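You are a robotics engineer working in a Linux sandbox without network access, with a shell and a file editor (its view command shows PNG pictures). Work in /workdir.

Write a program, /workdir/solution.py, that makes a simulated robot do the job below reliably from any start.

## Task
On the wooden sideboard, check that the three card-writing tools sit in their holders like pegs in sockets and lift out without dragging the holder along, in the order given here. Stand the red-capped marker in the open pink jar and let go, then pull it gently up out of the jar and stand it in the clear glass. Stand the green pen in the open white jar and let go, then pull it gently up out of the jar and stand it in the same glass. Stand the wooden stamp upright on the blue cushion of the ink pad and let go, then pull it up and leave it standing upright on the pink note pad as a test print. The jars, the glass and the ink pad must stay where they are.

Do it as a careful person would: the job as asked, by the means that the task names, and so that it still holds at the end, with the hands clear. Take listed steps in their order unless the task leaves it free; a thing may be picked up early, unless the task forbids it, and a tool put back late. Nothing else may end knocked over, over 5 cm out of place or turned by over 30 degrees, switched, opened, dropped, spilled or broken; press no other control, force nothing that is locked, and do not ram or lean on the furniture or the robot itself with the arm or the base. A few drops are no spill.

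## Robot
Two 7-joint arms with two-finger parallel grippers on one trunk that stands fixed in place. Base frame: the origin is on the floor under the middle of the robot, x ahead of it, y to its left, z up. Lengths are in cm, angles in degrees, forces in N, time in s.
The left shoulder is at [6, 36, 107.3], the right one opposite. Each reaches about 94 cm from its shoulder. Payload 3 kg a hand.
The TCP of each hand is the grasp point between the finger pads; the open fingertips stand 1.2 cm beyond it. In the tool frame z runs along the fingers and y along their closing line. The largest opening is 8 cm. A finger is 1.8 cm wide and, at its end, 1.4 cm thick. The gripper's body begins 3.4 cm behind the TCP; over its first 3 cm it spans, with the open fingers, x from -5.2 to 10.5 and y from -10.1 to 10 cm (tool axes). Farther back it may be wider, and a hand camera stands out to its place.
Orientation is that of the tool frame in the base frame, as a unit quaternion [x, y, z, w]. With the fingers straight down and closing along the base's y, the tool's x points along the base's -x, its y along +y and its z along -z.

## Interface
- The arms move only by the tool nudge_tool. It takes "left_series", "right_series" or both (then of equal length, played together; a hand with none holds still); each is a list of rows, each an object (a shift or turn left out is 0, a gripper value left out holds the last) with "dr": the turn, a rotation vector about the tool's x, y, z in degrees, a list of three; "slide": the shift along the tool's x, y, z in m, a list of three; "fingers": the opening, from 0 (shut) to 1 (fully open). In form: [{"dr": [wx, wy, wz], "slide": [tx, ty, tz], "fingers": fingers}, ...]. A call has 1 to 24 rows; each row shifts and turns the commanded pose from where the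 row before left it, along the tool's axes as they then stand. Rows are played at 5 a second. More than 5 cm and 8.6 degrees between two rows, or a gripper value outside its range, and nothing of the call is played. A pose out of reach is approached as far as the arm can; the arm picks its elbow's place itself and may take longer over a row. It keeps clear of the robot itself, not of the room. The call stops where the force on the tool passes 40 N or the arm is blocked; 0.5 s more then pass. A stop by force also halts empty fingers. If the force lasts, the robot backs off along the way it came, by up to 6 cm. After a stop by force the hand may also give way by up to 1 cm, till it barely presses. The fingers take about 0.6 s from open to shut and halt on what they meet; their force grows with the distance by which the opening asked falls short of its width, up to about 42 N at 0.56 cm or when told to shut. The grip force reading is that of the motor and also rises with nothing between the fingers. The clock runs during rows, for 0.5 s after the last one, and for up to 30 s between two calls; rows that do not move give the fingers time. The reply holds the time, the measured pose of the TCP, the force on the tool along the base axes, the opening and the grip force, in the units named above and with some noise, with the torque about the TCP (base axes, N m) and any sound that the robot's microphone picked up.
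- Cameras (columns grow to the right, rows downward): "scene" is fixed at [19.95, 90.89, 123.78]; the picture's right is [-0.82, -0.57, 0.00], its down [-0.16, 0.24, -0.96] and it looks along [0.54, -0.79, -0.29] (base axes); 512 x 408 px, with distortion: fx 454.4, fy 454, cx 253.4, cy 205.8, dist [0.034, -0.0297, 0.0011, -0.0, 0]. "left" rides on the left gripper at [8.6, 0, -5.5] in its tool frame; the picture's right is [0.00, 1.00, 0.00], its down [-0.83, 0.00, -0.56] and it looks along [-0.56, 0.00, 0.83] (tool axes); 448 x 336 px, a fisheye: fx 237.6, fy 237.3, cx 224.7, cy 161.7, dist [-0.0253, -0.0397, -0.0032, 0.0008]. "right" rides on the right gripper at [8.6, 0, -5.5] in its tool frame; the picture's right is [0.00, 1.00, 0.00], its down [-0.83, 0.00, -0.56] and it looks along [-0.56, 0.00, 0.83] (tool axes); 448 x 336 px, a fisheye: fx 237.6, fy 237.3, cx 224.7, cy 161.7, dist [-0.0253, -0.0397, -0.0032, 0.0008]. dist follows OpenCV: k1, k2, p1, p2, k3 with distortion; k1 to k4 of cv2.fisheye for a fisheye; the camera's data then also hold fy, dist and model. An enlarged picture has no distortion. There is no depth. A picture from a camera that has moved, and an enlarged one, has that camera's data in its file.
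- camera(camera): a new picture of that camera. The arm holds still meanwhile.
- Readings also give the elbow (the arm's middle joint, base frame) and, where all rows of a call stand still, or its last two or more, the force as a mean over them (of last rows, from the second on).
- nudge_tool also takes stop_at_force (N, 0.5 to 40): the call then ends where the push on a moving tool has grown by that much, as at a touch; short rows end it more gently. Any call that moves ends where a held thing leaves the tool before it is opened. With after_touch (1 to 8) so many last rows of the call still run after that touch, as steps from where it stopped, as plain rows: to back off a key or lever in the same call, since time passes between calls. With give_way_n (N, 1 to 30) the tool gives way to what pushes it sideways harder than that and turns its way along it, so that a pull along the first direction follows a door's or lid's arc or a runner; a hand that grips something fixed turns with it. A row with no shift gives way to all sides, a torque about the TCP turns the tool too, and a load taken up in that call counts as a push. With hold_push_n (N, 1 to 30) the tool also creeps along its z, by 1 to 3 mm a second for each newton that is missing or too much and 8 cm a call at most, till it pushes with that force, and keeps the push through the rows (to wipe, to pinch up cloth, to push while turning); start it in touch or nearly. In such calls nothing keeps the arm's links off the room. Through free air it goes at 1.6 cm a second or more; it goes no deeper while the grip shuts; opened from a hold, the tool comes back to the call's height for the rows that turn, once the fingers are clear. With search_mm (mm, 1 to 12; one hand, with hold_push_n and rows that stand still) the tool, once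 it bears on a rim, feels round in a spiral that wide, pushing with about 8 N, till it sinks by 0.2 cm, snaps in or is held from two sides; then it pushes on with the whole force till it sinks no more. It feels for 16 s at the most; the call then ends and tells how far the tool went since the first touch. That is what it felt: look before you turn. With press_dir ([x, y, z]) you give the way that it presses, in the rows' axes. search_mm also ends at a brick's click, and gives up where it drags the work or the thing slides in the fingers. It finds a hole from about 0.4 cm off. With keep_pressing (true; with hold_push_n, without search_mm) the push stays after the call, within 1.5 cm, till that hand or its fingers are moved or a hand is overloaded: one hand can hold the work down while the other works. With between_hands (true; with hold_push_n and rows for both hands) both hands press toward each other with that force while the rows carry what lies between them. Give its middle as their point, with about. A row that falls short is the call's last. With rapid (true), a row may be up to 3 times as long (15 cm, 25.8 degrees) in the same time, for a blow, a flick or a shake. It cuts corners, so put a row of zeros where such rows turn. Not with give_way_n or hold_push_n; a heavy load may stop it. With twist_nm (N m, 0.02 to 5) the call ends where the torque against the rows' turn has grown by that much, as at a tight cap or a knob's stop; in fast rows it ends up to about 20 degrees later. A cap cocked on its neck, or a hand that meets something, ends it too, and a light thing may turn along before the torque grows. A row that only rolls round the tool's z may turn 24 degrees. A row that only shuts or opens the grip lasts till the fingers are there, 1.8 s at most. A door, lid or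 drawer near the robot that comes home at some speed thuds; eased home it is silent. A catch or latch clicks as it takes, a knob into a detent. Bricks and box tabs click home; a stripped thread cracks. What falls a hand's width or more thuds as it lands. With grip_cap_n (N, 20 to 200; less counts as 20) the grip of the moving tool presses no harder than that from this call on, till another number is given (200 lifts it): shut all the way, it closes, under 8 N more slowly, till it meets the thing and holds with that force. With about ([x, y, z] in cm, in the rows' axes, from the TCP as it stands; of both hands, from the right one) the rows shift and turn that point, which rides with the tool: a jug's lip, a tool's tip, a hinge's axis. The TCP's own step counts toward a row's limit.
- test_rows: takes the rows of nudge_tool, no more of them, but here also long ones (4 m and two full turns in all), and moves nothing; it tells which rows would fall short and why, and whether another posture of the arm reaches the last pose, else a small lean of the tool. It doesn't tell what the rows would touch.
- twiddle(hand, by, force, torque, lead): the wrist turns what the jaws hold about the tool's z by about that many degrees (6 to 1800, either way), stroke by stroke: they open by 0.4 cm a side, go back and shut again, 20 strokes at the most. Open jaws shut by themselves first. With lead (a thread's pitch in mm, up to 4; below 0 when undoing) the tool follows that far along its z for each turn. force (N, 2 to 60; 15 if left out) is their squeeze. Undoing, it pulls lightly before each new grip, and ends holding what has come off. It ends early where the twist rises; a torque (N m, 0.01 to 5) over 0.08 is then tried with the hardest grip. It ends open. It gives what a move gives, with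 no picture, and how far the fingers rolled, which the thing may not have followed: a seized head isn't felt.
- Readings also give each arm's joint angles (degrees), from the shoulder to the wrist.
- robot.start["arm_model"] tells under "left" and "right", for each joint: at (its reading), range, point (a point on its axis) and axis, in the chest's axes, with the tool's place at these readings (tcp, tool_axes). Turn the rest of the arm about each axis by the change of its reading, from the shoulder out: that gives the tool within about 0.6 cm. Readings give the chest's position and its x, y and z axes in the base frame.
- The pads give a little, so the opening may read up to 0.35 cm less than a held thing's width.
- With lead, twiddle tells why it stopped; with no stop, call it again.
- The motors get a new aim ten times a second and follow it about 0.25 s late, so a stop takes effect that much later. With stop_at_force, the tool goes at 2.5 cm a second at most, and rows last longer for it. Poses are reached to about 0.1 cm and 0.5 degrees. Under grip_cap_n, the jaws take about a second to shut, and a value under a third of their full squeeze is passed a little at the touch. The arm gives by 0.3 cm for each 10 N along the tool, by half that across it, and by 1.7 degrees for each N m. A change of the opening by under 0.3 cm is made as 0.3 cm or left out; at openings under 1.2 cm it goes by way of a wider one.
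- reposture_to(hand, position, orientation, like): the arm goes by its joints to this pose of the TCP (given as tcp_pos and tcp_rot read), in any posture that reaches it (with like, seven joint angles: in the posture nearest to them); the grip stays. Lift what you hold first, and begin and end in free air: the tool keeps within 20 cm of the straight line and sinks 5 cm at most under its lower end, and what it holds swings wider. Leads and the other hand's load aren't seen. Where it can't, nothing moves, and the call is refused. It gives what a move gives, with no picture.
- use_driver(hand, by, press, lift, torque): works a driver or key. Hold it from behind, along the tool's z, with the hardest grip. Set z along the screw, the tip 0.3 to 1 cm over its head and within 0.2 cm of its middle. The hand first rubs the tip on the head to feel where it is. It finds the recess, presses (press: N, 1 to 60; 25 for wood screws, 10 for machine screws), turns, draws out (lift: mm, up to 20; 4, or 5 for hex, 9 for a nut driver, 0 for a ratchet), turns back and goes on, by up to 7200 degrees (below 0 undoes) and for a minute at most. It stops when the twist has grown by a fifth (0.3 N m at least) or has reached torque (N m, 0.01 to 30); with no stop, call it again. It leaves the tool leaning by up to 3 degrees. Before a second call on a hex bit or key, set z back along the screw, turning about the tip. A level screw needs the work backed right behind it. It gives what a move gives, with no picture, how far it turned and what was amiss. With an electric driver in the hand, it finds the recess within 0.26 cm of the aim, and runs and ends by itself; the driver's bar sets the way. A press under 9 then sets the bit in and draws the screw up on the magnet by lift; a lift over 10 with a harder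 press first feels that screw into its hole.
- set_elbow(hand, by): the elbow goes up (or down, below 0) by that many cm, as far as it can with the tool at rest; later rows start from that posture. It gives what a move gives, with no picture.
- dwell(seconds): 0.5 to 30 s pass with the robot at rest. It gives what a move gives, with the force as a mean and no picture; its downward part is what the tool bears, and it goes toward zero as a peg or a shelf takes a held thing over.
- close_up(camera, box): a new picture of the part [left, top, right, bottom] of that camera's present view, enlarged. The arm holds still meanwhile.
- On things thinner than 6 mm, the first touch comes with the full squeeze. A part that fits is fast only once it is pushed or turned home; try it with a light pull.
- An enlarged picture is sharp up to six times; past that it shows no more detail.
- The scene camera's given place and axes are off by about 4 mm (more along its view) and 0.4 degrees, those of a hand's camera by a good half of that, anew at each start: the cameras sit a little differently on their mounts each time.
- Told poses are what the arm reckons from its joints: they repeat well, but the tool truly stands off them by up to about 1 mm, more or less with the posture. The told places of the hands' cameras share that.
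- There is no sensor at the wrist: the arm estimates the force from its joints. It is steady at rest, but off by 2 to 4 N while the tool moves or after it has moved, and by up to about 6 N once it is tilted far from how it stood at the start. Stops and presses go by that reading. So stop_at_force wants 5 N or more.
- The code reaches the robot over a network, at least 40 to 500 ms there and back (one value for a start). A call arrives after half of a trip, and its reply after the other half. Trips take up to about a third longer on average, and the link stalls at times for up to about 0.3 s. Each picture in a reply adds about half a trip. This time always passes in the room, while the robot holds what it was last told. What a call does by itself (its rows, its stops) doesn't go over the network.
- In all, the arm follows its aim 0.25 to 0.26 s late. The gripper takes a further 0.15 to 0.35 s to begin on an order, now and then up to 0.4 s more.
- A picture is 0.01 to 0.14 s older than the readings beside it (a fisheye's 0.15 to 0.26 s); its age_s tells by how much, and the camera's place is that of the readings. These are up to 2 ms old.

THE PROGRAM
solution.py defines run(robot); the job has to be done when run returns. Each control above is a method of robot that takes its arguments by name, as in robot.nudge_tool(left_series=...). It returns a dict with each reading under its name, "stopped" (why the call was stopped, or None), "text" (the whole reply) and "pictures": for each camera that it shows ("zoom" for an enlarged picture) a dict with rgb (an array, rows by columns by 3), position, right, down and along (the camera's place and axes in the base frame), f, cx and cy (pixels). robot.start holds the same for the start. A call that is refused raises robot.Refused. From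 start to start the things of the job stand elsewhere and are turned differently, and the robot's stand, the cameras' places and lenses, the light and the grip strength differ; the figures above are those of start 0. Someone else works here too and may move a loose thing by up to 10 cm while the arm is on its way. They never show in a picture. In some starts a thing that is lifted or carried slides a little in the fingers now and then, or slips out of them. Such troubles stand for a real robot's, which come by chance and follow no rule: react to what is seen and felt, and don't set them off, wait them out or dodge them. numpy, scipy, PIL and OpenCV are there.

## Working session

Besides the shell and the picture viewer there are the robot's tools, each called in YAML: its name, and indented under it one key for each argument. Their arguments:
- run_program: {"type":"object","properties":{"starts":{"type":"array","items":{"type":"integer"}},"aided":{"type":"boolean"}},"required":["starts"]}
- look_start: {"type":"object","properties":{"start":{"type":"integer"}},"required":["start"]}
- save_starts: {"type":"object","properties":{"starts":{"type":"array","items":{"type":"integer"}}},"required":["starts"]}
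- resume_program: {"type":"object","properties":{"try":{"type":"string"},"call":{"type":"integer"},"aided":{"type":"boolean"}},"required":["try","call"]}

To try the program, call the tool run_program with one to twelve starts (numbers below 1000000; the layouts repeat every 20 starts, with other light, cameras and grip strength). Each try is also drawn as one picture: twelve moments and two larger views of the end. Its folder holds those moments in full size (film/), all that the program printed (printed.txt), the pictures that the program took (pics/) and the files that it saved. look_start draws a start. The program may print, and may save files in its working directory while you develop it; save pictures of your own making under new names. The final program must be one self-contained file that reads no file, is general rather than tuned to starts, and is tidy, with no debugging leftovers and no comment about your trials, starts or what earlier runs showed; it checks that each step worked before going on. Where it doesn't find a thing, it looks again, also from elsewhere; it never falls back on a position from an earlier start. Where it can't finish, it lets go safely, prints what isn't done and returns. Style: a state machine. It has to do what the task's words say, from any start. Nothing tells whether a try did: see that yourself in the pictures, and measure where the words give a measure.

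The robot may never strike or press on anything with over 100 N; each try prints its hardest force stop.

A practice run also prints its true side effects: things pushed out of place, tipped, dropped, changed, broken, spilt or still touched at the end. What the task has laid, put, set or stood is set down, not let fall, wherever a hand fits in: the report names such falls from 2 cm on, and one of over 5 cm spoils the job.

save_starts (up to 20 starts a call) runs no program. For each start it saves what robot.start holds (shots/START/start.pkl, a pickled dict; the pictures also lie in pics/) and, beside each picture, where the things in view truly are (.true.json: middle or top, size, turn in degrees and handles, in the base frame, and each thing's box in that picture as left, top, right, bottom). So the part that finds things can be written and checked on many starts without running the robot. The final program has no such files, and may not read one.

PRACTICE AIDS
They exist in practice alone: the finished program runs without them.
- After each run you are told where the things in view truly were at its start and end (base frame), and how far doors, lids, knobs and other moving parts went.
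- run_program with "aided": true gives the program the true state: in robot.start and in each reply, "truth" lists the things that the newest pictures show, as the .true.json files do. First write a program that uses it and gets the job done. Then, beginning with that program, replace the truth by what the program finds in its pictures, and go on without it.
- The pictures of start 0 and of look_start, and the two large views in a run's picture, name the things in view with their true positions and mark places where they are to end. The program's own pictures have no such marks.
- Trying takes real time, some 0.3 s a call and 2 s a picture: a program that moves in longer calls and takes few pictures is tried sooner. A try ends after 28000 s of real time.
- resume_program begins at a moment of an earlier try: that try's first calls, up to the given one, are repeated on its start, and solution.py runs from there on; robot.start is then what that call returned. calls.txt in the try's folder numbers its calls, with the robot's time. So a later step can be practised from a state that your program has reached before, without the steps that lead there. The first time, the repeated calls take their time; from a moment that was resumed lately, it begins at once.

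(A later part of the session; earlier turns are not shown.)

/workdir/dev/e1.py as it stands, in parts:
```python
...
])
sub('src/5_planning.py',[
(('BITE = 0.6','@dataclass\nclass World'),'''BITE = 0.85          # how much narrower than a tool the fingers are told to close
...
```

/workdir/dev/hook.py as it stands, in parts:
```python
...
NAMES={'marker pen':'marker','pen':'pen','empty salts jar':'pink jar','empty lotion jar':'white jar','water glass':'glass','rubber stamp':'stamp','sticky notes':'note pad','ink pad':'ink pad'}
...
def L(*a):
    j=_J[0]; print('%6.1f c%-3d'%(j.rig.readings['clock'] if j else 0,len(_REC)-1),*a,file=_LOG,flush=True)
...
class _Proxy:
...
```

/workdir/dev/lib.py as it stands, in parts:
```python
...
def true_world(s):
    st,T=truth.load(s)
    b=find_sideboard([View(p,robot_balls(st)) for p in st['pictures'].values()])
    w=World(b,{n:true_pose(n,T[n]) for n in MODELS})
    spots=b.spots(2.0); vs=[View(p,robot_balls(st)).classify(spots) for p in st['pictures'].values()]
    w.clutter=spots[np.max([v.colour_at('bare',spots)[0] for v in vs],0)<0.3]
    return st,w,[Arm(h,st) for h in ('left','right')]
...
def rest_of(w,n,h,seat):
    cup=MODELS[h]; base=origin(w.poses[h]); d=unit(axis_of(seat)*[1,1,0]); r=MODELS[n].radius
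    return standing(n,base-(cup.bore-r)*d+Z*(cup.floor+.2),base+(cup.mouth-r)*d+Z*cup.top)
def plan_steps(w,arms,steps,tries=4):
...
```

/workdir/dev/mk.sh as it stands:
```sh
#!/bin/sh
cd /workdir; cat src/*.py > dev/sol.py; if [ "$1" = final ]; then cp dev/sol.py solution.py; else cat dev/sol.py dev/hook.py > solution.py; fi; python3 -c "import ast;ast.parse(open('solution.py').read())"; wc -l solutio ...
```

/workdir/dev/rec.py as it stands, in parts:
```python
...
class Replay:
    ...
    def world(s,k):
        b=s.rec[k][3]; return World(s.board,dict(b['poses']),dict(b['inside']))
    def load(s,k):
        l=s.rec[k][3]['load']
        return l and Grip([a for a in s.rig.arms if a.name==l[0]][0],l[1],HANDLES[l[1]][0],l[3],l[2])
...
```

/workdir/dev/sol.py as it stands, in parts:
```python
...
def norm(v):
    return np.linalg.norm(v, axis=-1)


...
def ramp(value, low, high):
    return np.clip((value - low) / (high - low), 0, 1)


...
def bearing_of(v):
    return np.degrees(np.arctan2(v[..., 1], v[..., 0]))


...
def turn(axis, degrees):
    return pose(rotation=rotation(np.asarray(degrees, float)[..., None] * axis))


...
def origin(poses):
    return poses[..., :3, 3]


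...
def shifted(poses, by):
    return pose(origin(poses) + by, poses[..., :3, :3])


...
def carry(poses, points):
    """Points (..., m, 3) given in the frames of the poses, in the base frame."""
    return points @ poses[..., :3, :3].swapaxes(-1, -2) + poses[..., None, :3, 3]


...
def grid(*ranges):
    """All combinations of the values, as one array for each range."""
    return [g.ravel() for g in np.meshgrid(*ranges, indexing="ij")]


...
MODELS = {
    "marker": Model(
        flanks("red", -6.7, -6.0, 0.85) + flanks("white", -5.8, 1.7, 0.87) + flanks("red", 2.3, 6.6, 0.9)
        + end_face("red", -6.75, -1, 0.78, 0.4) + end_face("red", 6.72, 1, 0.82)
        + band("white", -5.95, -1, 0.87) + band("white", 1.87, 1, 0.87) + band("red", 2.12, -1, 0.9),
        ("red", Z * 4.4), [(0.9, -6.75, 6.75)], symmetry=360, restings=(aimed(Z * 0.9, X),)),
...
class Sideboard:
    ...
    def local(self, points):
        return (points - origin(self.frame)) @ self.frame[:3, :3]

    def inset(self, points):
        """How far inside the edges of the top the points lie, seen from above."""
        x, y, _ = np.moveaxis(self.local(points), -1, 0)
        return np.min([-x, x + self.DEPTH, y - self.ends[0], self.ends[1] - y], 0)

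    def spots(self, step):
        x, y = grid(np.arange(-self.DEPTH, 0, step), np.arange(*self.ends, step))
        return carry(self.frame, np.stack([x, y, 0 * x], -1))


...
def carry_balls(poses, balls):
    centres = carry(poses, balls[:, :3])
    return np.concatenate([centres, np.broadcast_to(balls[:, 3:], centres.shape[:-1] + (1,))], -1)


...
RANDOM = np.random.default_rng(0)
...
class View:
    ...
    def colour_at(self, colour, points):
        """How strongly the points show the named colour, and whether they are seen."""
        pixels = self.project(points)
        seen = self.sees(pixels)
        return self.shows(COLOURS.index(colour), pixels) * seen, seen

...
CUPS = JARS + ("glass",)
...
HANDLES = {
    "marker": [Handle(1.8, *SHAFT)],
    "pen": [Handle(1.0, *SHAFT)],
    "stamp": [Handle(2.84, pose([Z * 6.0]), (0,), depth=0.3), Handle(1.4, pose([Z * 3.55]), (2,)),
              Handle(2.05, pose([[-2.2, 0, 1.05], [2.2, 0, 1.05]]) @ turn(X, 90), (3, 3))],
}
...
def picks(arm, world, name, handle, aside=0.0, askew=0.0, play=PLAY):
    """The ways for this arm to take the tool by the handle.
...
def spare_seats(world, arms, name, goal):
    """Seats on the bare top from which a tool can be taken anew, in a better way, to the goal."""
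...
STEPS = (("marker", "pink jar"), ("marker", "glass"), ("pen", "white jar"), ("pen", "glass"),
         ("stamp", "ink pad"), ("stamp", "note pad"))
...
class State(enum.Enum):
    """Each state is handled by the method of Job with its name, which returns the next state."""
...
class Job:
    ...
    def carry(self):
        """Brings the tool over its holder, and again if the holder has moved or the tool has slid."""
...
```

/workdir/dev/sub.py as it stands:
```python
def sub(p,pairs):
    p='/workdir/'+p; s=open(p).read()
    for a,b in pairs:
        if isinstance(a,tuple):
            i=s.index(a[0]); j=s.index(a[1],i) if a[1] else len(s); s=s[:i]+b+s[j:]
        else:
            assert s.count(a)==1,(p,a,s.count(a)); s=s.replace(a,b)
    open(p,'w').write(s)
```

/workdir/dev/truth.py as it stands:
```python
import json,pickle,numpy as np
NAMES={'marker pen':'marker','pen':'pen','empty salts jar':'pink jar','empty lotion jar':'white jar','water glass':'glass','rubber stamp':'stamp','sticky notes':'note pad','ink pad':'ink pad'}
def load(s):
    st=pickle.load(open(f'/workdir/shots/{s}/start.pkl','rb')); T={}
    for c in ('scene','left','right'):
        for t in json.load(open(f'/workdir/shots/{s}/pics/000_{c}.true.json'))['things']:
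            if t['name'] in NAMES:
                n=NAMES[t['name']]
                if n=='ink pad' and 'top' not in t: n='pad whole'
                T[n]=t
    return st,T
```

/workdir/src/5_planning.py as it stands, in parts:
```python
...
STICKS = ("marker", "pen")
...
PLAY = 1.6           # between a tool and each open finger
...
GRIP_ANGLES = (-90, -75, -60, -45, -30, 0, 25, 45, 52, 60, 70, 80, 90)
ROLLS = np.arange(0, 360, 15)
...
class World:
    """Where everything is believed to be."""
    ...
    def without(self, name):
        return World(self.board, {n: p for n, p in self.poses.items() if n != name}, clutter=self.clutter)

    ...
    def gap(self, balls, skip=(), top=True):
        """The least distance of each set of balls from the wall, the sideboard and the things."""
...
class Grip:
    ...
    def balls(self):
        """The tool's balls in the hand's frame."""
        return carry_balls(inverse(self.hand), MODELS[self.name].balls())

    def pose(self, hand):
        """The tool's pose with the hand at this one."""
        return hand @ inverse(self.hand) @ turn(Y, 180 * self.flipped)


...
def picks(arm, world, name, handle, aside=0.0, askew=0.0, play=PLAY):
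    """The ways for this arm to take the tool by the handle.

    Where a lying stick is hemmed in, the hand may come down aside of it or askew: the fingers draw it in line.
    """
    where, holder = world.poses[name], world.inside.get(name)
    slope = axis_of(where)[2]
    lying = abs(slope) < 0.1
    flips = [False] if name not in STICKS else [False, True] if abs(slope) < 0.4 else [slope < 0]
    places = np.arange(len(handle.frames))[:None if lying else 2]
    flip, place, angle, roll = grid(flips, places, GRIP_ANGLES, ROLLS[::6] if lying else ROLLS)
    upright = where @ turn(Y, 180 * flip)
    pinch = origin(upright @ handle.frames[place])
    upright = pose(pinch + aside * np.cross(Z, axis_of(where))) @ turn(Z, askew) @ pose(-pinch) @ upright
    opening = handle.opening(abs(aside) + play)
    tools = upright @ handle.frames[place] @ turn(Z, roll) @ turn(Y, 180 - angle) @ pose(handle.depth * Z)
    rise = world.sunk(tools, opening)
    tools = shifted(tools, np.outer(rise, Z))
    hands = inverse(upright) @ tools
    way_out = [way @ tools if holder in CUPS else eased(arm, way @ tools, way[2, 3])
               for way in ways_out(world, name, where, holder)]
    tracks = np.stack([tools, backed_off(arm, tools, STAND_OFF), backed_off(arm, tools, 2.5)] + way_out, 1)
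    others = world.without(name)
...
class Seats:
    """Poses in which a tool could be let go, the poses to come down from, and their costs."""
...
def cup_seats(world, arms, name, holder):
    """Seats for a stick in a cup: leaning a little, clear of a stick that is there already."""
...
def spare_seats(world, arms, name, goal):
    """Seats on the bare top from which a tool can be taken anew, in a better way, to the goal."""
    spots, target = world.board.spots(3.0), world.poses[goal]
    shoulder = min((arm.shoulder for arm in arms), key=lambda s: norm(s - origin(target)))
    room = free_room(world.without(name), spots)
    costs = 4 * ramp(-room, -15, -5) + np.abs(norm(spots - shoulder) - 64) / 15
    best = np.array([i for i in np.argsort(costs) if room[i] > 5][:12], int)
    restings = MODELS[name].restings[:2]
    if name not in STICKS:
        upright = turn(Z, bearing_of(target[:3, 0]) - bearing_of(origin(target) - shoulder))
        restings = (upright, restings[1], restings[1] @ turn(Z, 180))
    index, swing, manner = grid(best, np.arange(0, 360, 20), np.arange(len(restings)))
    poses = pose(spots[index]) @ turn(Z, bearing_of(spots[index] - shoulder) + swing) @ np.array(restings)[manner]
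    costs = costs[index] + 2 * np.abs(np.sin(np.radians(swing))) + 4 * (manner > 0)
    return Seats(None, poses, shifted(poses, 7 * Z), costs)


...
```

View /workdir/dev/t.png

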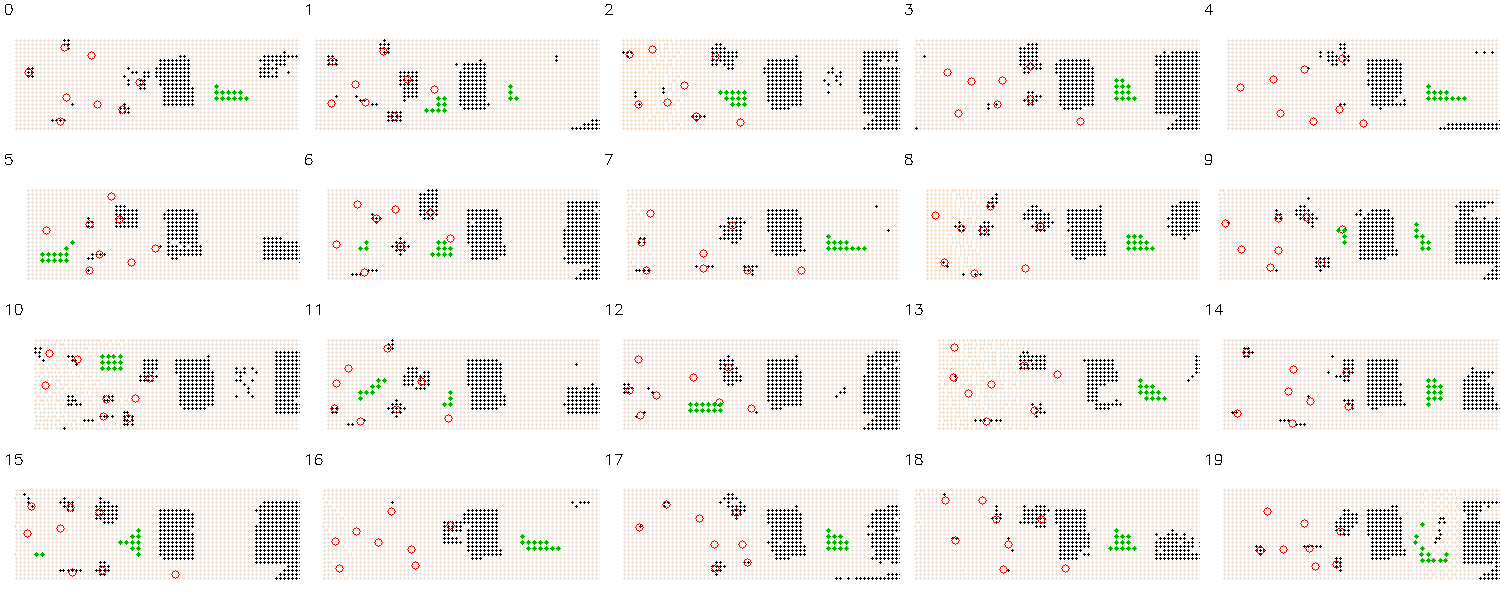

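```bash
cd /workdir/dev && export OMP_NUM_THREADS=1 && cat > e3.py <<'E'
from sub import sub
sub('src/5_planning.py',[
('''    spots, target = world.board.spots(3.0), world.poses[goal]''','''    spots, target = world.board.spots(4.0), world.poses[goal]'''),
('''    costs = 4 * ramp(-room, -15, -5) + np.abs(norm(spots - shoulder) - 64) / 15
''','''    costs = 4 * ramp(-room, -13, -5) + np.abs(norm(spots - shoulder) - 64) / 15 + norm(spots - origin(target)) / 15
'''),
])
E
python3 e3.py; cat > p3.py <<'E'
from lib import *
def one(s):
    st,w0,arms=true_world(s); rng=np.random.default_rng(s+int(sys.argv[3])); outs=[]
    for n in STICKS:
        seats=cup_seats(w0,arms,n,'glass'); w0.poses[n]=rest_of(w0,n,'glass',seats.poses[seats.costs.argmin()]); w0.inside[n]='glass'
    for k in range(4):
        w=World(w0.board,dict(w0.poses),dict(w0.inside),w0.clutter)
        while True:
            a,b=[origin(w0.poses[x]) for x in (('stamp','ink pad') if k%2 else ('ink pad','note pad'))]
            p=a+rng.uniform()*(b-a)+np.r_[rng.normal(0,5,2),0]
            P=pose(p)@turn(Z,rng.uniform(0,360))@MODELS['stamp'].restings[1+(rng.uniform()<.2)]
            g=w.without('stamp').gap(carry_balls(P,MODELS['stamp'].balls()),top=False)
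            if 0<g<2.0 and w.board.inset(p)>4: break
        w.poses['stamp']=P
        outs.append('%2d.%d gap %.1f %s'%(s,k,g,'side' if P[2,2]>-.1 else 'end ')+plan_steps(w,arms,STEPS[5-k%2:6-k%2]))
    return '\n'.join(outs)
if __name__=='__main__':
    from multiprocessing import Pool
    cv2.setNumThreads(1)
    for o in Pool(2).imap(one,range(int(sys.argv[1]),int(sys.argv[2]))): print(o,flush=True)
E
python3 p3.py 0 20 0
```

```text
 0.0 gap 0.7 side |r w2.8 s5.8 b52 0.4+0.5 0s
 0.1 gap 1.0 side |FAIL stamp ink pad
 0.2 gap 0.7 end  |r w2.8 s5.9 b-90 2.8+1.1 0s
 0.3 gap 0.3 side |r w2.8 s5.8 b52 0.4+0.2 0s
 1.0 gap 0.1 side |l w2.8 s5.8 b52 0.4+0.5 0s
 1.1 gap 1.7 side |l w2.8 s5.8 b52 3.2+1.0 1s
 1.2 gap 1.3 side |l w2.8 s5.9 b-75 2.3+0.0 0s
 1.3 gap 0.5 end  |FAIL stamp ink pad
 2.0 gap 0.7 side |STAGE l w1.4 s3.5 b90 5.8+5.9 ->[69.  2.] lying 1s |r w2.8 s5.9 b-75 3.2+0.0 0s
 2.1 gap 0.1 end  |STAGE r w2.0 s1.0 b-5 6.0+7.0 ->[69.  2.] lying 2s |STAGE r w2.8 s5.8 b45 2.1+2.4 ->[69.  2.] up 4s |l w2.8 s5.7 b25 0.2+0.1 1s
 2.2 gap 1.7 side |FAIL stamp note pad
 2.3 gap 1.9 side |STAGE r w2.8 s6.0 b-90 5.8+4.5 ->[69.  2.] up 2s |l w2.8 s5.7 b25 0.2+0.1 1s
 3.0 gap 0.9 side |STAGE r w1.4 s3.5 b90 3.7+6.7 ->[ 64. -41.] lying 1s |r w2.8 s5.9 b-75 2.3+0.0 0s
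 3.1 gap 1.6 end  |STAGE r w2.8 s5.9 b-90 3.2+5.0 ->[ 64. -41.] up 3s |r w2.8 s5.7 b25 0.2+0.0 0s
 3.2 gap 1.6 side |l w2.8 s5.9 b-75 3.9+0.0 0s
 3.3 gap 1.9 side |l w2.8 s5.8 b52 1.3+0.4 0s
 4.0 gap 1.9 side |l w2.8 s5.8 b52 0.5+0.5 0s
 4.1 gap 0.7 side |STAGE r w1.4 s3.6 b90 3.7+7.3 ->[ 73. -45.] lying 1s |STAGE r w2.8 s5.9 b-75 2.6+3.4 ->[ 73. -45.] up 2s |r w2.8 s5.7 b25 0.2+0.0 0s
 4.2 gap 0.3 side |r w2.8 s5.8 b52 0.4+0.5 0s
 4.3 gap 1.8 side |STAGE r w2.8 s5.8 b45 1.1+3.6 ->[ 73. -45.] up 3s |r w2.8 s5.7 b25 0.2+0.0 1s
 5.0 gap 0.1 end  |r w2.8 s5.9 b-90 2.8+1.1 0s
 5.1 gap 1.4 side |r w2.8 s5.9 b-75 2.3+0.4 0s
 5.2 gap 0.9 side |r w2.8 s5.9 b-75 4.5+0.0 0s
 5.3 gap 0.3 side |r w2.8 s5.8 b45 1.1+0.5 0s
 6.0 gap 2.0 end  |l w2.8 s5.9 b-90 4.0+1.1 1s
 6.1 gap 1.9 side |FAIL stamp ink pad
 6.2 gap 0.4 side |FAIL stamp note pad
 6.3 gap 0.8 side |FAIL stamp ink pad
 7.0 gap 1.8 side |r w2.8 s5.8 b45 2.2+0.0 1s
 7.1 gap 1.1 side |r w2.8 s5.8 b52 1.4+1.0 0s
 7.2 gap 0.5 side |l w1.4 s3.6 b-75 5.2+1.5 1s
 7.3 gap 0.5 side |r w2.8 s5.8 b52 1.4+1.0 0s
 8.0 gap 0.7 side |STAGE l w2.8 s6.0 b90 1.2+5.7 ->[64.  8.] lying 2s |l w2.8 s5.9 b-75 2.5+1.5 1s
 8.1 gap 0.9 side |r w2.8 s5.8 b45 1.7+0.0 1s
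 8.2 gap 2.0 side |l w2.8 s6.0 b-90 4.9+1.6 1s
 8.3 gap 0.4 side |STAGE r w1.4 s3.6 b80 3.7+6.1 ->[64.  8.] lying 3s |l w2.8 s5.8 b52 0.4+0.3 1s
 9.0 gap 0.4 side |l w2.8 s5.9 b-75 2.5+0.0 0s
 9.1 gap 0.2 side |FAIL stamp ink pad
 9.2 gap 1.6 side |FAIL stamp note pad
 9.3 gap 0.9 side |STAGE l w2.8 s5.8 b45 1.1+2.9 ->[76. -5.] up 2s |l w2.8 s5.7 b25 0.2+0.0 1s
10.0 gap 2.0 side |l w2.8 s5.8 b52 3.5+0.5 1s
10.1 gap 1.4 side |l w1.4 s3.6 b-75 5.6+0.9 0s
10.2 gap 0.3 side |FAIL stamp note pad
10.3 gap 0.7 side |l w1.4 s3.6 b-75 4.7+0.9 0s
11.0 gap 0.7 end  |l w1.4 s3.6 b-75 6.7+1.5 1s
11.1 gap 0.5 end  |r w2.8 s5.9 b-90 3.1+3.0 2s
11.2 gap 1.0 end  |l w2.8 s5.9 b-90 2.8+1.1 0s
11.3 gap 1.5 side |l w2.8 s5.9 b-75 2.5+0.4 1s
12.0 gap 0.2 end  |r w2.8 s5.9 b-90 3.2+1.1 0s
12.1 gap 1.3 end  |STAGE r w2.0 s1.0 b29 4.2+6.0 ->[64.  7.] lying 5s |r w2.8 s5.8 b45 1.1+0.0 0s
12.2 gap 0.7 side |FAIL stamp note pad
12.3 gap 0.8 side |l w2.8 s6.0 b-90 4.9+1.2 1s
13.0 gap 1.3 side |r w2.8 s5.8 b52 2.5+0.5 0s
13.1 gap 0.5 side |r w2.8 s5.9 b-75 2.3+0.0 0s
13.2 gap 0.8 side |FAIL stamp note pad
13.3 gap 0.0 end  |r w2.8 s5.9 b-90 2.8+3.0 1s
14.0 gap 0.8 side |r w2.8 s5.8 b52 0.4+0.5 0s
14.1 gap 0.3 side |FAIL stamp ink pad
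14.2 gap 0.6 side |r w2.8 s5.9 b-75 3.9+0.0 0s
14.3 gap 1.8 side |r w2.8 s6.0 b-90 3.7+1.1 1s
15.0 gap 0.9 side |l w2.8 s5.9 b-75 4.0+0.0 0s
15.1 gap 1.2 side |l w2.8 s5.8 b45 2.7+1.7 0s
15.2 gap 1.3 side |r w2.8 s5.8 b52 1.4+0.5 0s
15.3 gap 1.7 side |STAGE r w2.8 s5.8 b45 1.5+2.7 ->[69. -1.] up 2s |l w2.8 s5.7 b25 0.2+0.0 1s
16.0 gap 0.4 side |l w2.8 s6.0 b-90 2.7+1.1 0s
16.1 gap 0.4 side |r w2.8 s5.8 b52 1.1+1.0 0s
16.2 gap 0.7 side |l w2.8 s6.0 b-90 5.9+1.1 0s
16.3 gap 0.3 side |l w2.8 s5.8 b45 1.1+0.0 0s
17.0 gap 1.7 side |r w2.8 s5.8 b52 1.4+0.8 0s
17.1 gap 1.5 side |r w2.8 s5.8 b52 0.6+0.2 0s
17.2 gap 1.5 end  |FAIL stamp note pad
17.3 gap 1.1 side |r w2.8 s5.8 b52 2.5+0.2 0s
18.0 gap 1.4 side |l w2.8 s5.8 b52 0.4+0.5 0s
18.1 gap 0.5 end  |STAGE r w2.0 s1.1 b-34 6.0+7.1 ->[64. -5.] lying 2s |r w2.8 s5.9 b-75 2.3+0.0 0s
18.2 gap 0.2 end  |FAIL stamp note pad
18.3 gap 0.8 side |r w1.4 s3.6 b-75 4.8+0.9 0s
19.0 gap 0.9 side |l w2.8 s5.8 b52 0.4+0.5 0s
19.1 gap 0.8 side |STAGE r w1.4 s3.5 b90 5.8+7.6 ->[ 80. -46.] lying 1s |r w2.8 s6.0 b-90 4.6+1.1 1s
19.2 gap 0.2 side |r w2.8 s5.8 b52 0.4+0.5 0s
19.3 gap 0.7 side |r w1.4 s3.6 b-75 6.9+0.9 0s
```

```bash
cd /workdir/dev && export OMP_NUM_THREADS=1 && cat > p4.py <<'E'
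from lib import *
np.set_printoptions(precision=1,suppress=True,linewidth=200)
def cases(s,seed=0):
    st,w0,arms=true_world(s); rng=np.random.default_rng(s+seed); outs=[]
    for n in STICKS:
        seats=cup_seats(w0,arms,n,'glass'); w0.poses[n]=rest_of(w0,n,'glass',seats.poses[seats.costs.argmin()]); w0.inside[n]='glass'
    for k in range(4):
        w=World(w0.board,dict(w0.poses),dict(w0.inside),w0.clutter)
        while True:
            a,b=[origin(w0.poses[x]) for x in (('stamp','ink pad') if k%2 else ('ink pad','note pad'))]
            p=a+rng.uniform()*(b-a)+np.r_[rng.normal(0,5,2),0]
            P=pose(p)@turn(Z,rng.uniform(0,360))@MODELS['stamp'].restings[1+(rng.uniform()<.2)]
            g=w.without('stamp').gap(carry_balls(P,MODELS['stamp'].balls()),top=False)
            if 0<g<2.0 and w.board.inset(p)>4: break
        w.poses['stamp']=P; outs.append((w,arms))
    return outs
def draw(w):
    im=np.full((260,260,3),255,np.uint8); c=origin(w.poses['stamp'])
    def px(p): return int(130-(p[1]-c[1])*6),int(130-(p[0]-c[0])*6)
    for n,P in w.poses.items():
        for b in carry_balls(P,MODELS[n].balls()): cv2.circle(im,px(b),int(b[3]*6),(0,0,255) if n=='stamp' else (0,0,0) if n in CUPS+STICKS else (255,120,0),1)
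    e=carry(w.board.frame,np.array([[0,-80,0],[0,80,0]])); cv2.line(im,px(e[0]),px(e[1]),(0,150,0))
    return im
if __name__=='__main__':
  ims=[]
  for c in sys.argv[1].split(','):
    s,k=map(int,c.split('.')); w,arms=cases(s)[k]
    print(c,origin(w.poses['stamp']),[[len(picks(a,w,'stamp',h,0,0,0.6)) for a in arms] for h in HANDLES['stamp']],'shoulder d',[norm(a.shoulder-origin(w.poses['stamp'])).round() for a in arms],'spare',len(spare_seats(w,arms,'stamp','ink pad').poses))
    im=draw(w); cv2.putText(im,c,(3,14),0,.5,(0,0,0)); ims.append(im)
  while len(ims)%5: ims.append(0*ims[0])
  cv2.imwrite('t.png',np.vstack([np.hstack(ims[i:i+5]) for i in range(0,len(ims),5)]))
E
python3 p4.py 0.1,1.3,2.2,6.1,6.2,6.3,9.1,9.2,10.2,12.2,13.2,14.1,17.2,18.2
```

```text
0.1 [81.2  7.2 83.5] [[0, 0], [0, 0], [0, 0]] shoulder d [np.float64(84.0), np.float64(90.0)] spare 648
1.3 [73.  -1.6 85.7] [[0, 0], [8, 2], [2, 0]] shoulder d [np.float64(80.0), np.float64(78.0)] spare 648
2.2 [82.2 15.2 83.5] [[0, 0], [0, 0], [0, 0]] shoulder d [np.float64(82.0), np.float64(95.0)] spare 648
6.1 [80.7 -8.5 83.5] [[0, 0], [0, 0], [0, 0]] shoulder d [np.float64(90.0), np.float64(83.0)] spare 648
6.2 [82.6  5.1 83.5] [[0, 0], [0, 0], [0, 0]] shoulder d [np.float64(86.0), np.float64(90.0)] spare 648
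6.3 [80.2 -4.6 83.5] [[0, 0], [0, 0], [0, 0]] shoulder d [np.float64(88.0), np.float64(84.0)] spare 648
9.1 [78.5 15.3 83.5] [[0, 0], [0, 0], [0, 0]] shoulder d [np.float64(79.0), np.float64(92.0)] spare 648
9.2 [77.6  2.5 83.5] [[0, 0], [0, 0], [0, 0]] shoulder d [np.float64(83.0), np.float64(85.0)] spare 648
10.2 [57.6 41.4 83.5] [[0, 0], [0, 0], [0, 0]] shoulder d [np.float64(57.0), np.float64(96.0)] spare 648
12.2 [92.2 -1.7 83.5] [[0, 0], [0, 0], [0, 0]] shoulder d [np.float64(97.0), np.float64(96.0)] spare 648
13.2 [ 66.  -51.2  83.5] [[0, 0], [0, 0], [0, 0]] shoulder d [np.float64(109.0), np.float64(66.0)] spare 648
14.1 [70.1 -4.3 83.5] [[0, 0], [0, 0], [0, 0]] shoulder d [np.float64(79.0), np.float64(75.0)] spare 648
17.2 [74.2 -0.  85.7] [[0, 0], [0, 0], [2, 0]] shoulder d [np.float64(80.0), np.float64(80.0)] spare 648
18.2 [72.7 -0.1 85.7] [[0, 0], [5, 0], [2, 0]] shoulder d [np.float64(79.0), np.float64(79.0)] spare 648
```

View /workdir/dev/t.png

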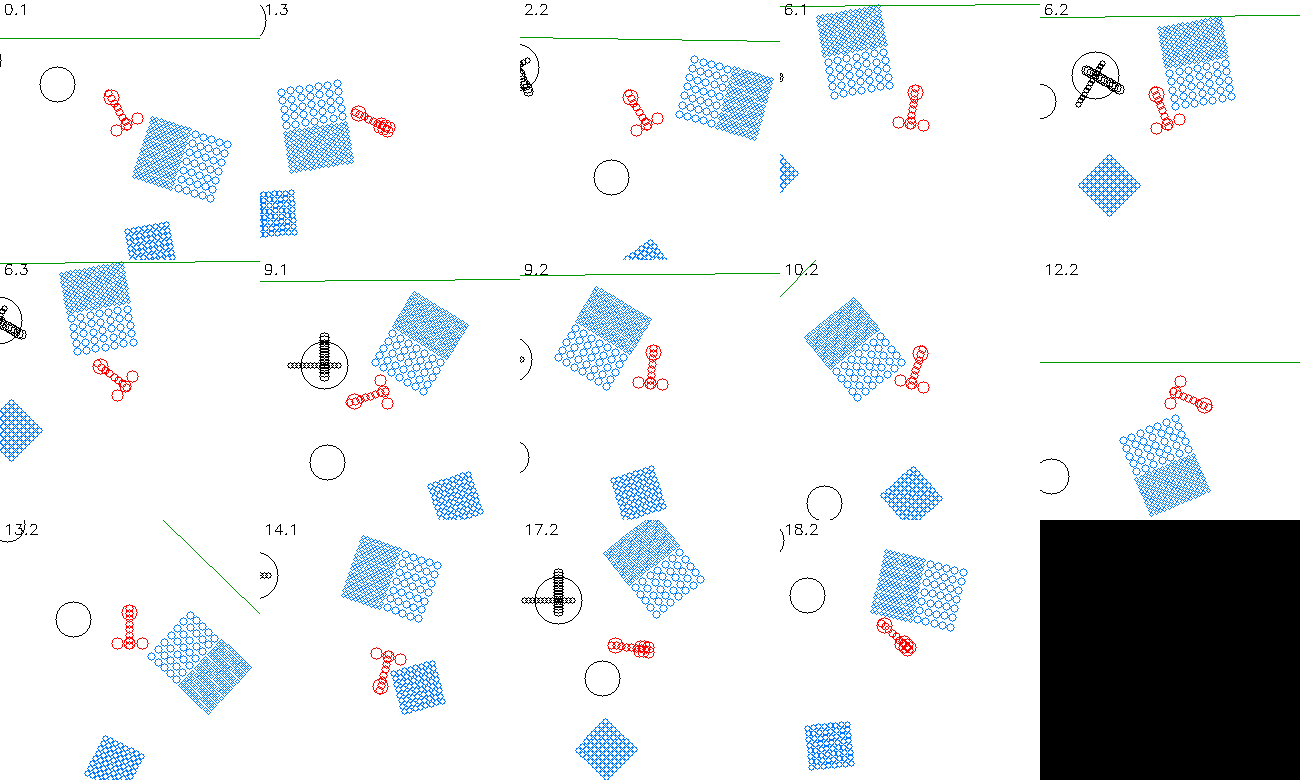

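```bash
cd /workdir/dev && export OMP_NUM_THREADS=1 && cat > e4.py <<'E'
from sub import sub
sub('src/5_planning.py',[
('''    places = np.arange(len(handle.frames))[:None if lying else 2]
    flip, place, angle, roll = grid(flips, places, GRIP_ANGLES, ROLLS[::6] if lying else ROLLS)
''','''    places = np.arange(len(handle.frames))[:None if lying else 2]
    if name in STICKS:
        flip, place, angle, roll = grid(flips, places, GRIP_ANGLES, ROLLS[::6] if lying else ROLLS)
    else:
        flip, place, angle, roll = grid(flips, places, GRIP_ANGLES if play == PLAY else ROLLS - 180, ROLLS)
'''),
('''    restings = MODELS[name].restings[:2]
    if name not in STICKS:
        upright = turn(Z, bearing_of(target[:3, 0]) - bearing_of(origin(target) - shoulder))
        restings = (upright, restings[1], restings[1] @ turn(Z, 180))
''','''    restings = MODELS[name].restings
    if name not in STICKS:
        upright = turn(Z, bearing_of(target[:3, 0]) - bearing_of(origin(target) - shoulder))
        restings = [upright] + [lying @ turn(Z, roll) for lying in restings[1:] for roll in (0, 180)]
'''),
])
E
python3 e4.py; time python3 p3.py 0 20 0 | grep "FAIL\|STAGE\|w1.4\|w2.0"
```

```text
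 0.1 gap 1.0 side |STAGE l w1.4 s3.6 b90 4.2+7.4 ->[ 60. -13.] lying 2s |l w2.8 s5.8 b45 1.1+0.0 0s
 1.3 gap 0.5 end  |STAGE l w1.4 s3.6 b75 3.5+6.2 ->[65. -5.] lying 8s |r w1.4 s3.6 b-75 6.7+3.2 2s
 2.0 gap 0.7 side |r w1.4 s3.6 b-75 7.2+1.5 1s
 2.1 gap 0.1 end  |STAGE r w2.0 s1.1 b-26 5.7+6.1 ->[69.  2.] lying 3s |STAGE r w2.8 s6.0 b105 1.8+6.1 ->[69.  2.] lying 3s |STAGE r w2.8 s6.0 b105 1.8+6.1 ->[69.  2.] lying 3s |STAGE r w2.8 s6.0 b105 1.8+6.1 ->[69.  2.] lying 3s |FAIL(loop) stamp ink pad
 2.2 gap 1.7 side |STAGE l w2.8 s6.1 b105 1.8+5.9 ->[69.  2.] lying 3s |r w2.8 s5.9 b-75 3.2+0.0 0s
 2.3 gap 1.9 side |STAGE l w2.8 s6.1 b105 4.0+6.1 ->[69.  2.] lying 10s |STAGE r w2.8 s5.9 b-75 3.2+2.9 ->[69.  2.] up 7s |l w2.8 s5.7 b25 0.2+0.1 1s
 3.0 gap 0.9 side |r w1.4 s3.6 b-75 5.2+1.5 1s
 3.1 gap 1.6 end  |STAGE r w2.8 s5.9 b-90 3.2+5.0 ->[ 64. -41.] up 8s |r w2.8 s5.7 b25 0.2+0.0 0s
 4.1 gap 0.7 side |STAGE r w1.4 s3.6 b90 3.7+7.3 ->[ 73. -45.] lying 9s |r w1.4 s3.6 b-75 5.2+3.2 1s
 4.3 gap 1.8 side |r w1.4 s3.6 b-75 5.2+3.2 2s
 6.1 gap 1.9 side |STAGE r w2.0 s1.0 b165 5.2+6.4 ->[69. -5.] lying 4s |r w2.8 s5.8 b52 0.4+0.3 0s
 6.2 gap 0.4 side |FAIL stamp note pad
 6.3 gap 0.8 side |STAGE l w2.0 s1.0 b-171 4.8+6.4 ->[73. -5.] lying 5s |r w2.8 s5.8 b52 0.4+0.3 0s
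 7.2 gap 0.5 side |l w1.4 s3.6 b-75 5.2+1.5 2s
 8.0 gap 0.7 side |STAGE l w2.8 s6.0 b90 1.2+5.7 ->[64.  8.] lying 6s |l w2.8 s5.9 b-75 2.5+1.5 0s
 8.3 gap 0.4 side |l w1.4 s3.6 b-75 5.7+0.9 2s
 9.1 gap 0.2 side |STAGE l w2.0 s1.1 b177 6.0+7.3 ->[76. -5.] lying 3s |STAGE r w2.8 s5.8 b45 1.1+2.9 ->[76. -5.] up 4s |l w2.8 s5.7 b25 0.2+0.0 0s
 9.2 gap 1.6 side |STAGE r w2.0 s1.0 b149 5.0+7.4 ->[76. -5.] lying 3s |STAGE r w2.8 s6.1 b105 1.8+6.6 ->[76. -5.] lying 5s |r w1.4 s3.6 b-75 5.2+1.5 1s
 9.3 gap 0.9 side |STAGE l w2.8 s5.8 b45 1.1+2.9 ->[76. -5.] up 2s |l w2.8 s5.7 b25 0.2+0.0 1s
10.1 gap 1.4 side |l w1.4 s3.6 b-75 5.6+0.9 1s
10.2 gap 0.3 side |STAGE l w2.0 s1.0 b142 4.8+6.3 ->[51. 67.] lying 4s |STAGE l w2.8 s6.0 b90 1.2+6.3 ->[51. 67.] lying 5s |STAGE l w2.8 s6.0 b90 1.2+6.3 ->[51. 67.] lying 4s |STAGE l w2.8 s6.0 b90 1.2+6.3 ->[51. 67.] lying 3s |FAIL(loop) stamp note pad
10.3 gap 0.7 side |l w1.4 s3.6 b-75 4.7+0.9 1s
11.0 gap 0.7 end  |l w1.4 s3.6 b-75 6.7+1.5 1s
12.1 gap 1.3 end  |STAGE r w1.4 s3.6 b75 3.9+5.7 ->[64.  7.] lying 9s |STAGE r w2.8 s5.9 b-90 2.8+3.7 ->[64.  7.] up 6s |l w2.8 s5.7 b25 0.2+0.0 0s
12.2 gap 0.7 side |FAIL stamp note pad
13.2 gap 0.8 side |STAGE r w1.4 s3.6 b90 6.1+5.8 ->[ 50. -72.] lying 2s |r w2.8 s6.0 b-90 3.1+1.0 0s
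14.1 gap 0.3 side |r w1.4 s3.6 b-75 6.8+0.9 1s
15.3 gap 1.7 side |STAGE r w2.8 s5.8 b45 1.5+2.7 ->[69. -1.] up 2s |l w2.8 s5.7 b25 0.2+0.0 0s
16.2 gap 0.7 side |l w1.4 s3.6 b-75 5.3+1.5 1s
17.2 gap 1.5 end  |STAGE l w2.0 s1.1 b84 6.2+5.4 ->[64. 27.] lying 2s |l w2.8 s5.9 b-90 4.5+1.1 1s
18.1 gap 0.5 end  |STAGE r w1.4 s3.6 b75 3.6+6.4 ->[64. -5.] lying 3s |r w1.4 s3.6 b-75 7.0+3.3 1s
18.2 gap 0.2 end  |STAGE l w1.4 s3.6 b75 4.6+5.4 ->[64. 31.] lying 4s |l w2.8 s5.9 b-90 2.8+1.1 0s
18.3 gap 0.8 side |r w1.4 s3.6 b-75 4.8+0.9 1s
19.1 gap 0.8 side |STAGE r w2.8 s6.1 b-105 3.8+7.6 ->[ 80. -46.] lying 5s |r w2.8 s6.0 b-90 4.6+1.1 1s
19.3 gap 0.7 side |r w1.4 s3.6 b-75 6.4+0.9 1s
real	1m42.284s
user	3m19.229s
sys	0m1.311s
```

```bash
cd /workdir/dev && export OMP_NUM_THREADS=1 && cat > e5.py <<'E'
from sub import sub
sub('src/5_planning.py',[
('''    costs = costs[index] + 2 * np.abs(np.sin(np.radians(swing))) + 4 * (manner > 0)
    return Seats(None, poses, shifted(poses, 7 * Z), costs)''','''    askance = np.abs(np.sin(np.radians(swing)))
    costs = costs[index] + np.where(manner > 0, 9 + np.cos(np.radians(swing)), 0) + 2 * askance
    return Seats(None, poses, shifted(poses, 7 * Z), costs + RANDOM.random(len(costs)))      # a new try ends elsewhere'''),
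])
E
python3 e5.py; time python3 p3.py 0 20 0 | grep "FAIL\|STAGE.*STAGE"; python3 p3.py 0 20 100 | grep "FAIL\|STAGE.*STAGE"
```

```text
 2.1 gap 0.1 end  |STAGE r w2.0 s1.1 b-26 5.7+10.6 ->[69. -2.] lying 2s |STAGE r w2.8 s5.9 b-90 2.8+4.5 ->[73. -2.] up 8s |l w2.8 s5.7 b25 0.2+0.1 1s
 6.2 gap 0.4 side |FAIL stamp note pad
 9.1 gap 0.2 side |STAGE l w2.0 s1.1 b177 6.0+12.1 ->[76. -5.] lying 2s |STAGE r w2.8 s5.8 b45 1.1+3.0 ->[76. -5.] up 3s |l w2.8 s5.7 b25 0.2+0.0 0s
10.2 gap 0.3 side |STAGE l w2.0 s1.0 b152 4.8+10.6 ->[51. 67.] lying 4s |STAGE l w2.8 s5.9 b80 1.0+10.8 ->[54. 65.] lying 8s |STAGE l w2.8 s5.9 b80 0.9+10.7 ->[51. 67.] lying 10s |STAGE l w2.8 s5.9 b80 1.0+11.0 ->[54. 65.] lying 9s |FAIL(loop) stamp note pad
12.1 gap 1.3 end  |STAGE r w1.4 s3.6 b75 3.9+9.8 ->[64.  7.] lying 9s |STAGE r w2.8 s5.9 b-90 2.8+3.8 ->[64.  7.] up 8s |l w2.8 s5.7 b25 0.2+0.0 0s
12.2 gap 0.7 side |FAIL stamp note pad
 2.1 gap 1.5 side |STAGE l w1.4 s3.6 b90 4.2+10.4 ->[65. -2.] lying 9s |STAGE r w2.8 s5.8 b45 1.1+2.7 ->[73. -2.] up 4s |l w2.8 s5.7 b25 0.2+0.1 1s
 2.3 gap 1.7 end  |FAIL stamp ink pad
 3.1 gap 1.6 end  |STAGE r w1.4 s3.5 b90 3.9+11.1 ->[ 64. -41.] lying 10s |STAGE r w2.8 s5.9 b-90 2.8+5.3 ->[ 68. -41.] up 6s |r w2.8 s5.7 b25 0.2+0.0 0s
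 8.0 gap 0.2 side |FAIL stamp note pad
14.1 gap 1.6 side |FAIL stamp ink pad
18.3 gap 0.5 side |FAIL stamp ink pad
real	1m44.786s
user	3m21.219s
sys	0m1.396s
```

```bash
cd /workdir/dev && export OMP_NUM_THREADS=1 && cat > e6.py <<'E'
from sub import sub
sub('src/5_planning.py',[
('''    costs = 4 * ramp(-room, -13, -5) + np.abs(norm(spots - shoulder) - 64) / 15 + norm(spots - origin(target)) / 15
''','''    costs = 4 * ramp(-room, -13, -5) + 3 * ramp(world.board.local(spots)[:, 0], -24, -8)
    costs += (np.abs(norm(spots - shoulder) - 64) + norm(spots - origin(target))) / 15
'''),
])
E
python3 e6.py; python3 p3.py 8 12 0 | grep "FAIL\|STAGE"; ./mk.sh; sed -n 170,180p ../runs/009_start5/calls.txt | cut -c1-200
```

```text
 8.0 gap 0.7 side |STAGE l w2.8 s6.0 b90 1.2+9.9 ->[64.  8.] lying 7s |l w2.8 s5.8 b52 1.5+2.2 0s
 9.1 gap 0.2 side |STAGE l w2.0 s1.1 b177 6.0+12.4 ->[76. -5.] lying 3s |STAGE r w2.8 s5.8 b45 1.1+4.2 ->[76. -5.] up 6s |l w2.8 s5.7 b25 0.2+0.0 1s
 9.2 gap 1.6 side |STAGE r w2.0 s1.0 b149 5.0+12.2 ->[60. -9.] lying 4s |r w2.8 s5.8 b45 1.6+0.0 0s
 9.3 gap 0.9 side |STAGE l w2.8 s5.8 b45 1.1+4.4 ->[76. -5.] up 2s |l w2.8 s5.7 b25 0.2+0.0 0s
10.2 gap 0.3 side |STAGE l w2.0 s1.0 b142 4.8+11.8 ->[57. 34.] lying 4s |r w2.8 s5.8 b52 0.4+0.5 0s
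1893 solution.py
170 321.1 s nudge_tool
171 321.2 s camera
172 321.4 s camera
173 324.7 s reposture_to
174 326.5 s reposture_to
175 328.1 s nudge_tool
176 329.8 s reposture_to
177 329.9 s camera
178 332.9 s reposture_to
179 332.9 s camera
180 336.5 s reposture_to
```

```bash
cd /workdir/dev && cat > resume.py <<'E'


# ======================= resume harness =======================
def run(robot):
    t=time.time()
    rec=pickle.load(open('/workdir/runs/%s/rec.pkl'%RUN,'rb'))
    p=_Proxy(robot); now=p.start; p.start=rec[0][2]; _REC[0]=rec[0]
    try:
        j=Job(p); _J[0]=j
        for r in rec[:CALL+1]: j.rig.readings.update(r[2]); _T.update({NAMES[x['name']]:x for x in r[2].get('truth') or [] if x['name'] in NAMES and (x['name']!='ink pad' or 'top' in x)})
        j.rig.readings.update(now)
        b=rec[CALL+1][3]; w=j.world; lo=j.lookout
        w.poses.update(b['poses']); w.inside.update(b['inside']); lo.blur.update(dict.fromkeys(w.poses,30))
        spots=w.board.spots(2.0); w.clutter=spots[np.max([v.colour_at("bare",spots)[0] for v in lo.first_views],0)<0.3]
        j.done=set(STEPS[:DONE]); j.step=STEPS[DONE]; j.rig.active=[a for a in j.rig.arms if a.name==ARM][0]
        setup(j)
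        j.survey=lambda: State.CHOOSE
        j.run()
    except Exception:
        L(traceback.format_exc()); raise
    finally:
        L('END real %.0f cpu %.0f'%(time.time()-t,time.process_time())); pickle.dump(_REC,open('rec.pkl','wb'))
def setup(j): pass
E
cat sol.py hook.py resume.py > ../solution.py; cat >> ../solution.py <<'E'
RUN,CALL,DONE,ARM='009_start5',175,5,'left'
E
```

```text
(no output)
```

resume_program:
  try: "009_start5"
  call: 175
  aided: true

```text
start 5: the program ran to its end; ended at 467 s after 84 calls; force stops 0; side effects: stamp tipped; picture: runs/011_start5/film.png
truly, at the start (base frame, cm): marker pen middle [64.6, 15.3, 82.9], turned 107.0 degrees; empty salts jar middle [93.6, 9.3, 85.4], turned -95.0 degrees; water glass middle [76.9, 41.8, 86.6], turned -16.0 degrees; pen middle [56.6, 20.1, 82.5], turned -74.0 degrees; empty lotion jar middle [79.6, 20.3, 85.4], turned 109.0 degrees; rubber stamp middle [67.6, -12.6, 85.8], turned -65.0 degrees; ink pad top [82.3, 5.5, 83.4], turned -180.0 degrees; sticky notes middle [60.7, -0.5, 82.5], turned 143.0 degrees; ink pad middle [82.3, 1.9, 82.8], turned -180.0 degrees; narrow bubble mailer middle [75.4, -27.0, 82.3]
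truly, at the end (base frame, cm): marker pen middle [77.0, 40.5, 89.2], turned -59.0 degrees; empty salts jar middle [93.6, 9.3, 85.4], turned -95.0 degrees; water glass middle [76.9, 41.8, 86.6], turned -16.0 degrees; pen middle [75.5, 43.0, 89.1], turned 11.0 degrees; empty lotion jar middle [79.5, 20.3, 85.4], turned 109.0 degrees; rubber stamp middle [63.6, -4.3, 84.2], turned 144.0 degrees; ink pad top [83.1, 5.3, 83.4], turned -176.0 degrees; sticky notes middle [60.7, -0.5, 82.5], turned 143.0 degrees; ink pad middle [83.3, 1.7, 82.8], turned -176.0 degrees
truly, parts that move: top left sideboard drawer slides from 0 (shut) to 328 (open) mm: 0 at the start, 0 to 0 on the way, 0 at the end; sideboard door turns from 0 (shut) to 108 (open) degrees: 0 at the start, 0 to 0 on the way, 0 at the end
carry: there is no place for the stamp
carry: there is no place for the stamp
carry: there is no place for the stamp
carry: there is no place for the stamp
carry: there is no place for the stamp
carry: there is no place for the stamp
carry: there is no place for the stamp
carry: there is no place for the stamp
carry: there is no place for the stamp
carry: there is no place for the stamp
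carry: there is no place for the stamp
carry: there is no place for the stamp
carry: there is no place for the stamp
carry: there is no place for the stamp
carry: there is no place for the stamp
Not done: the stamp into or onto the note pad.
```

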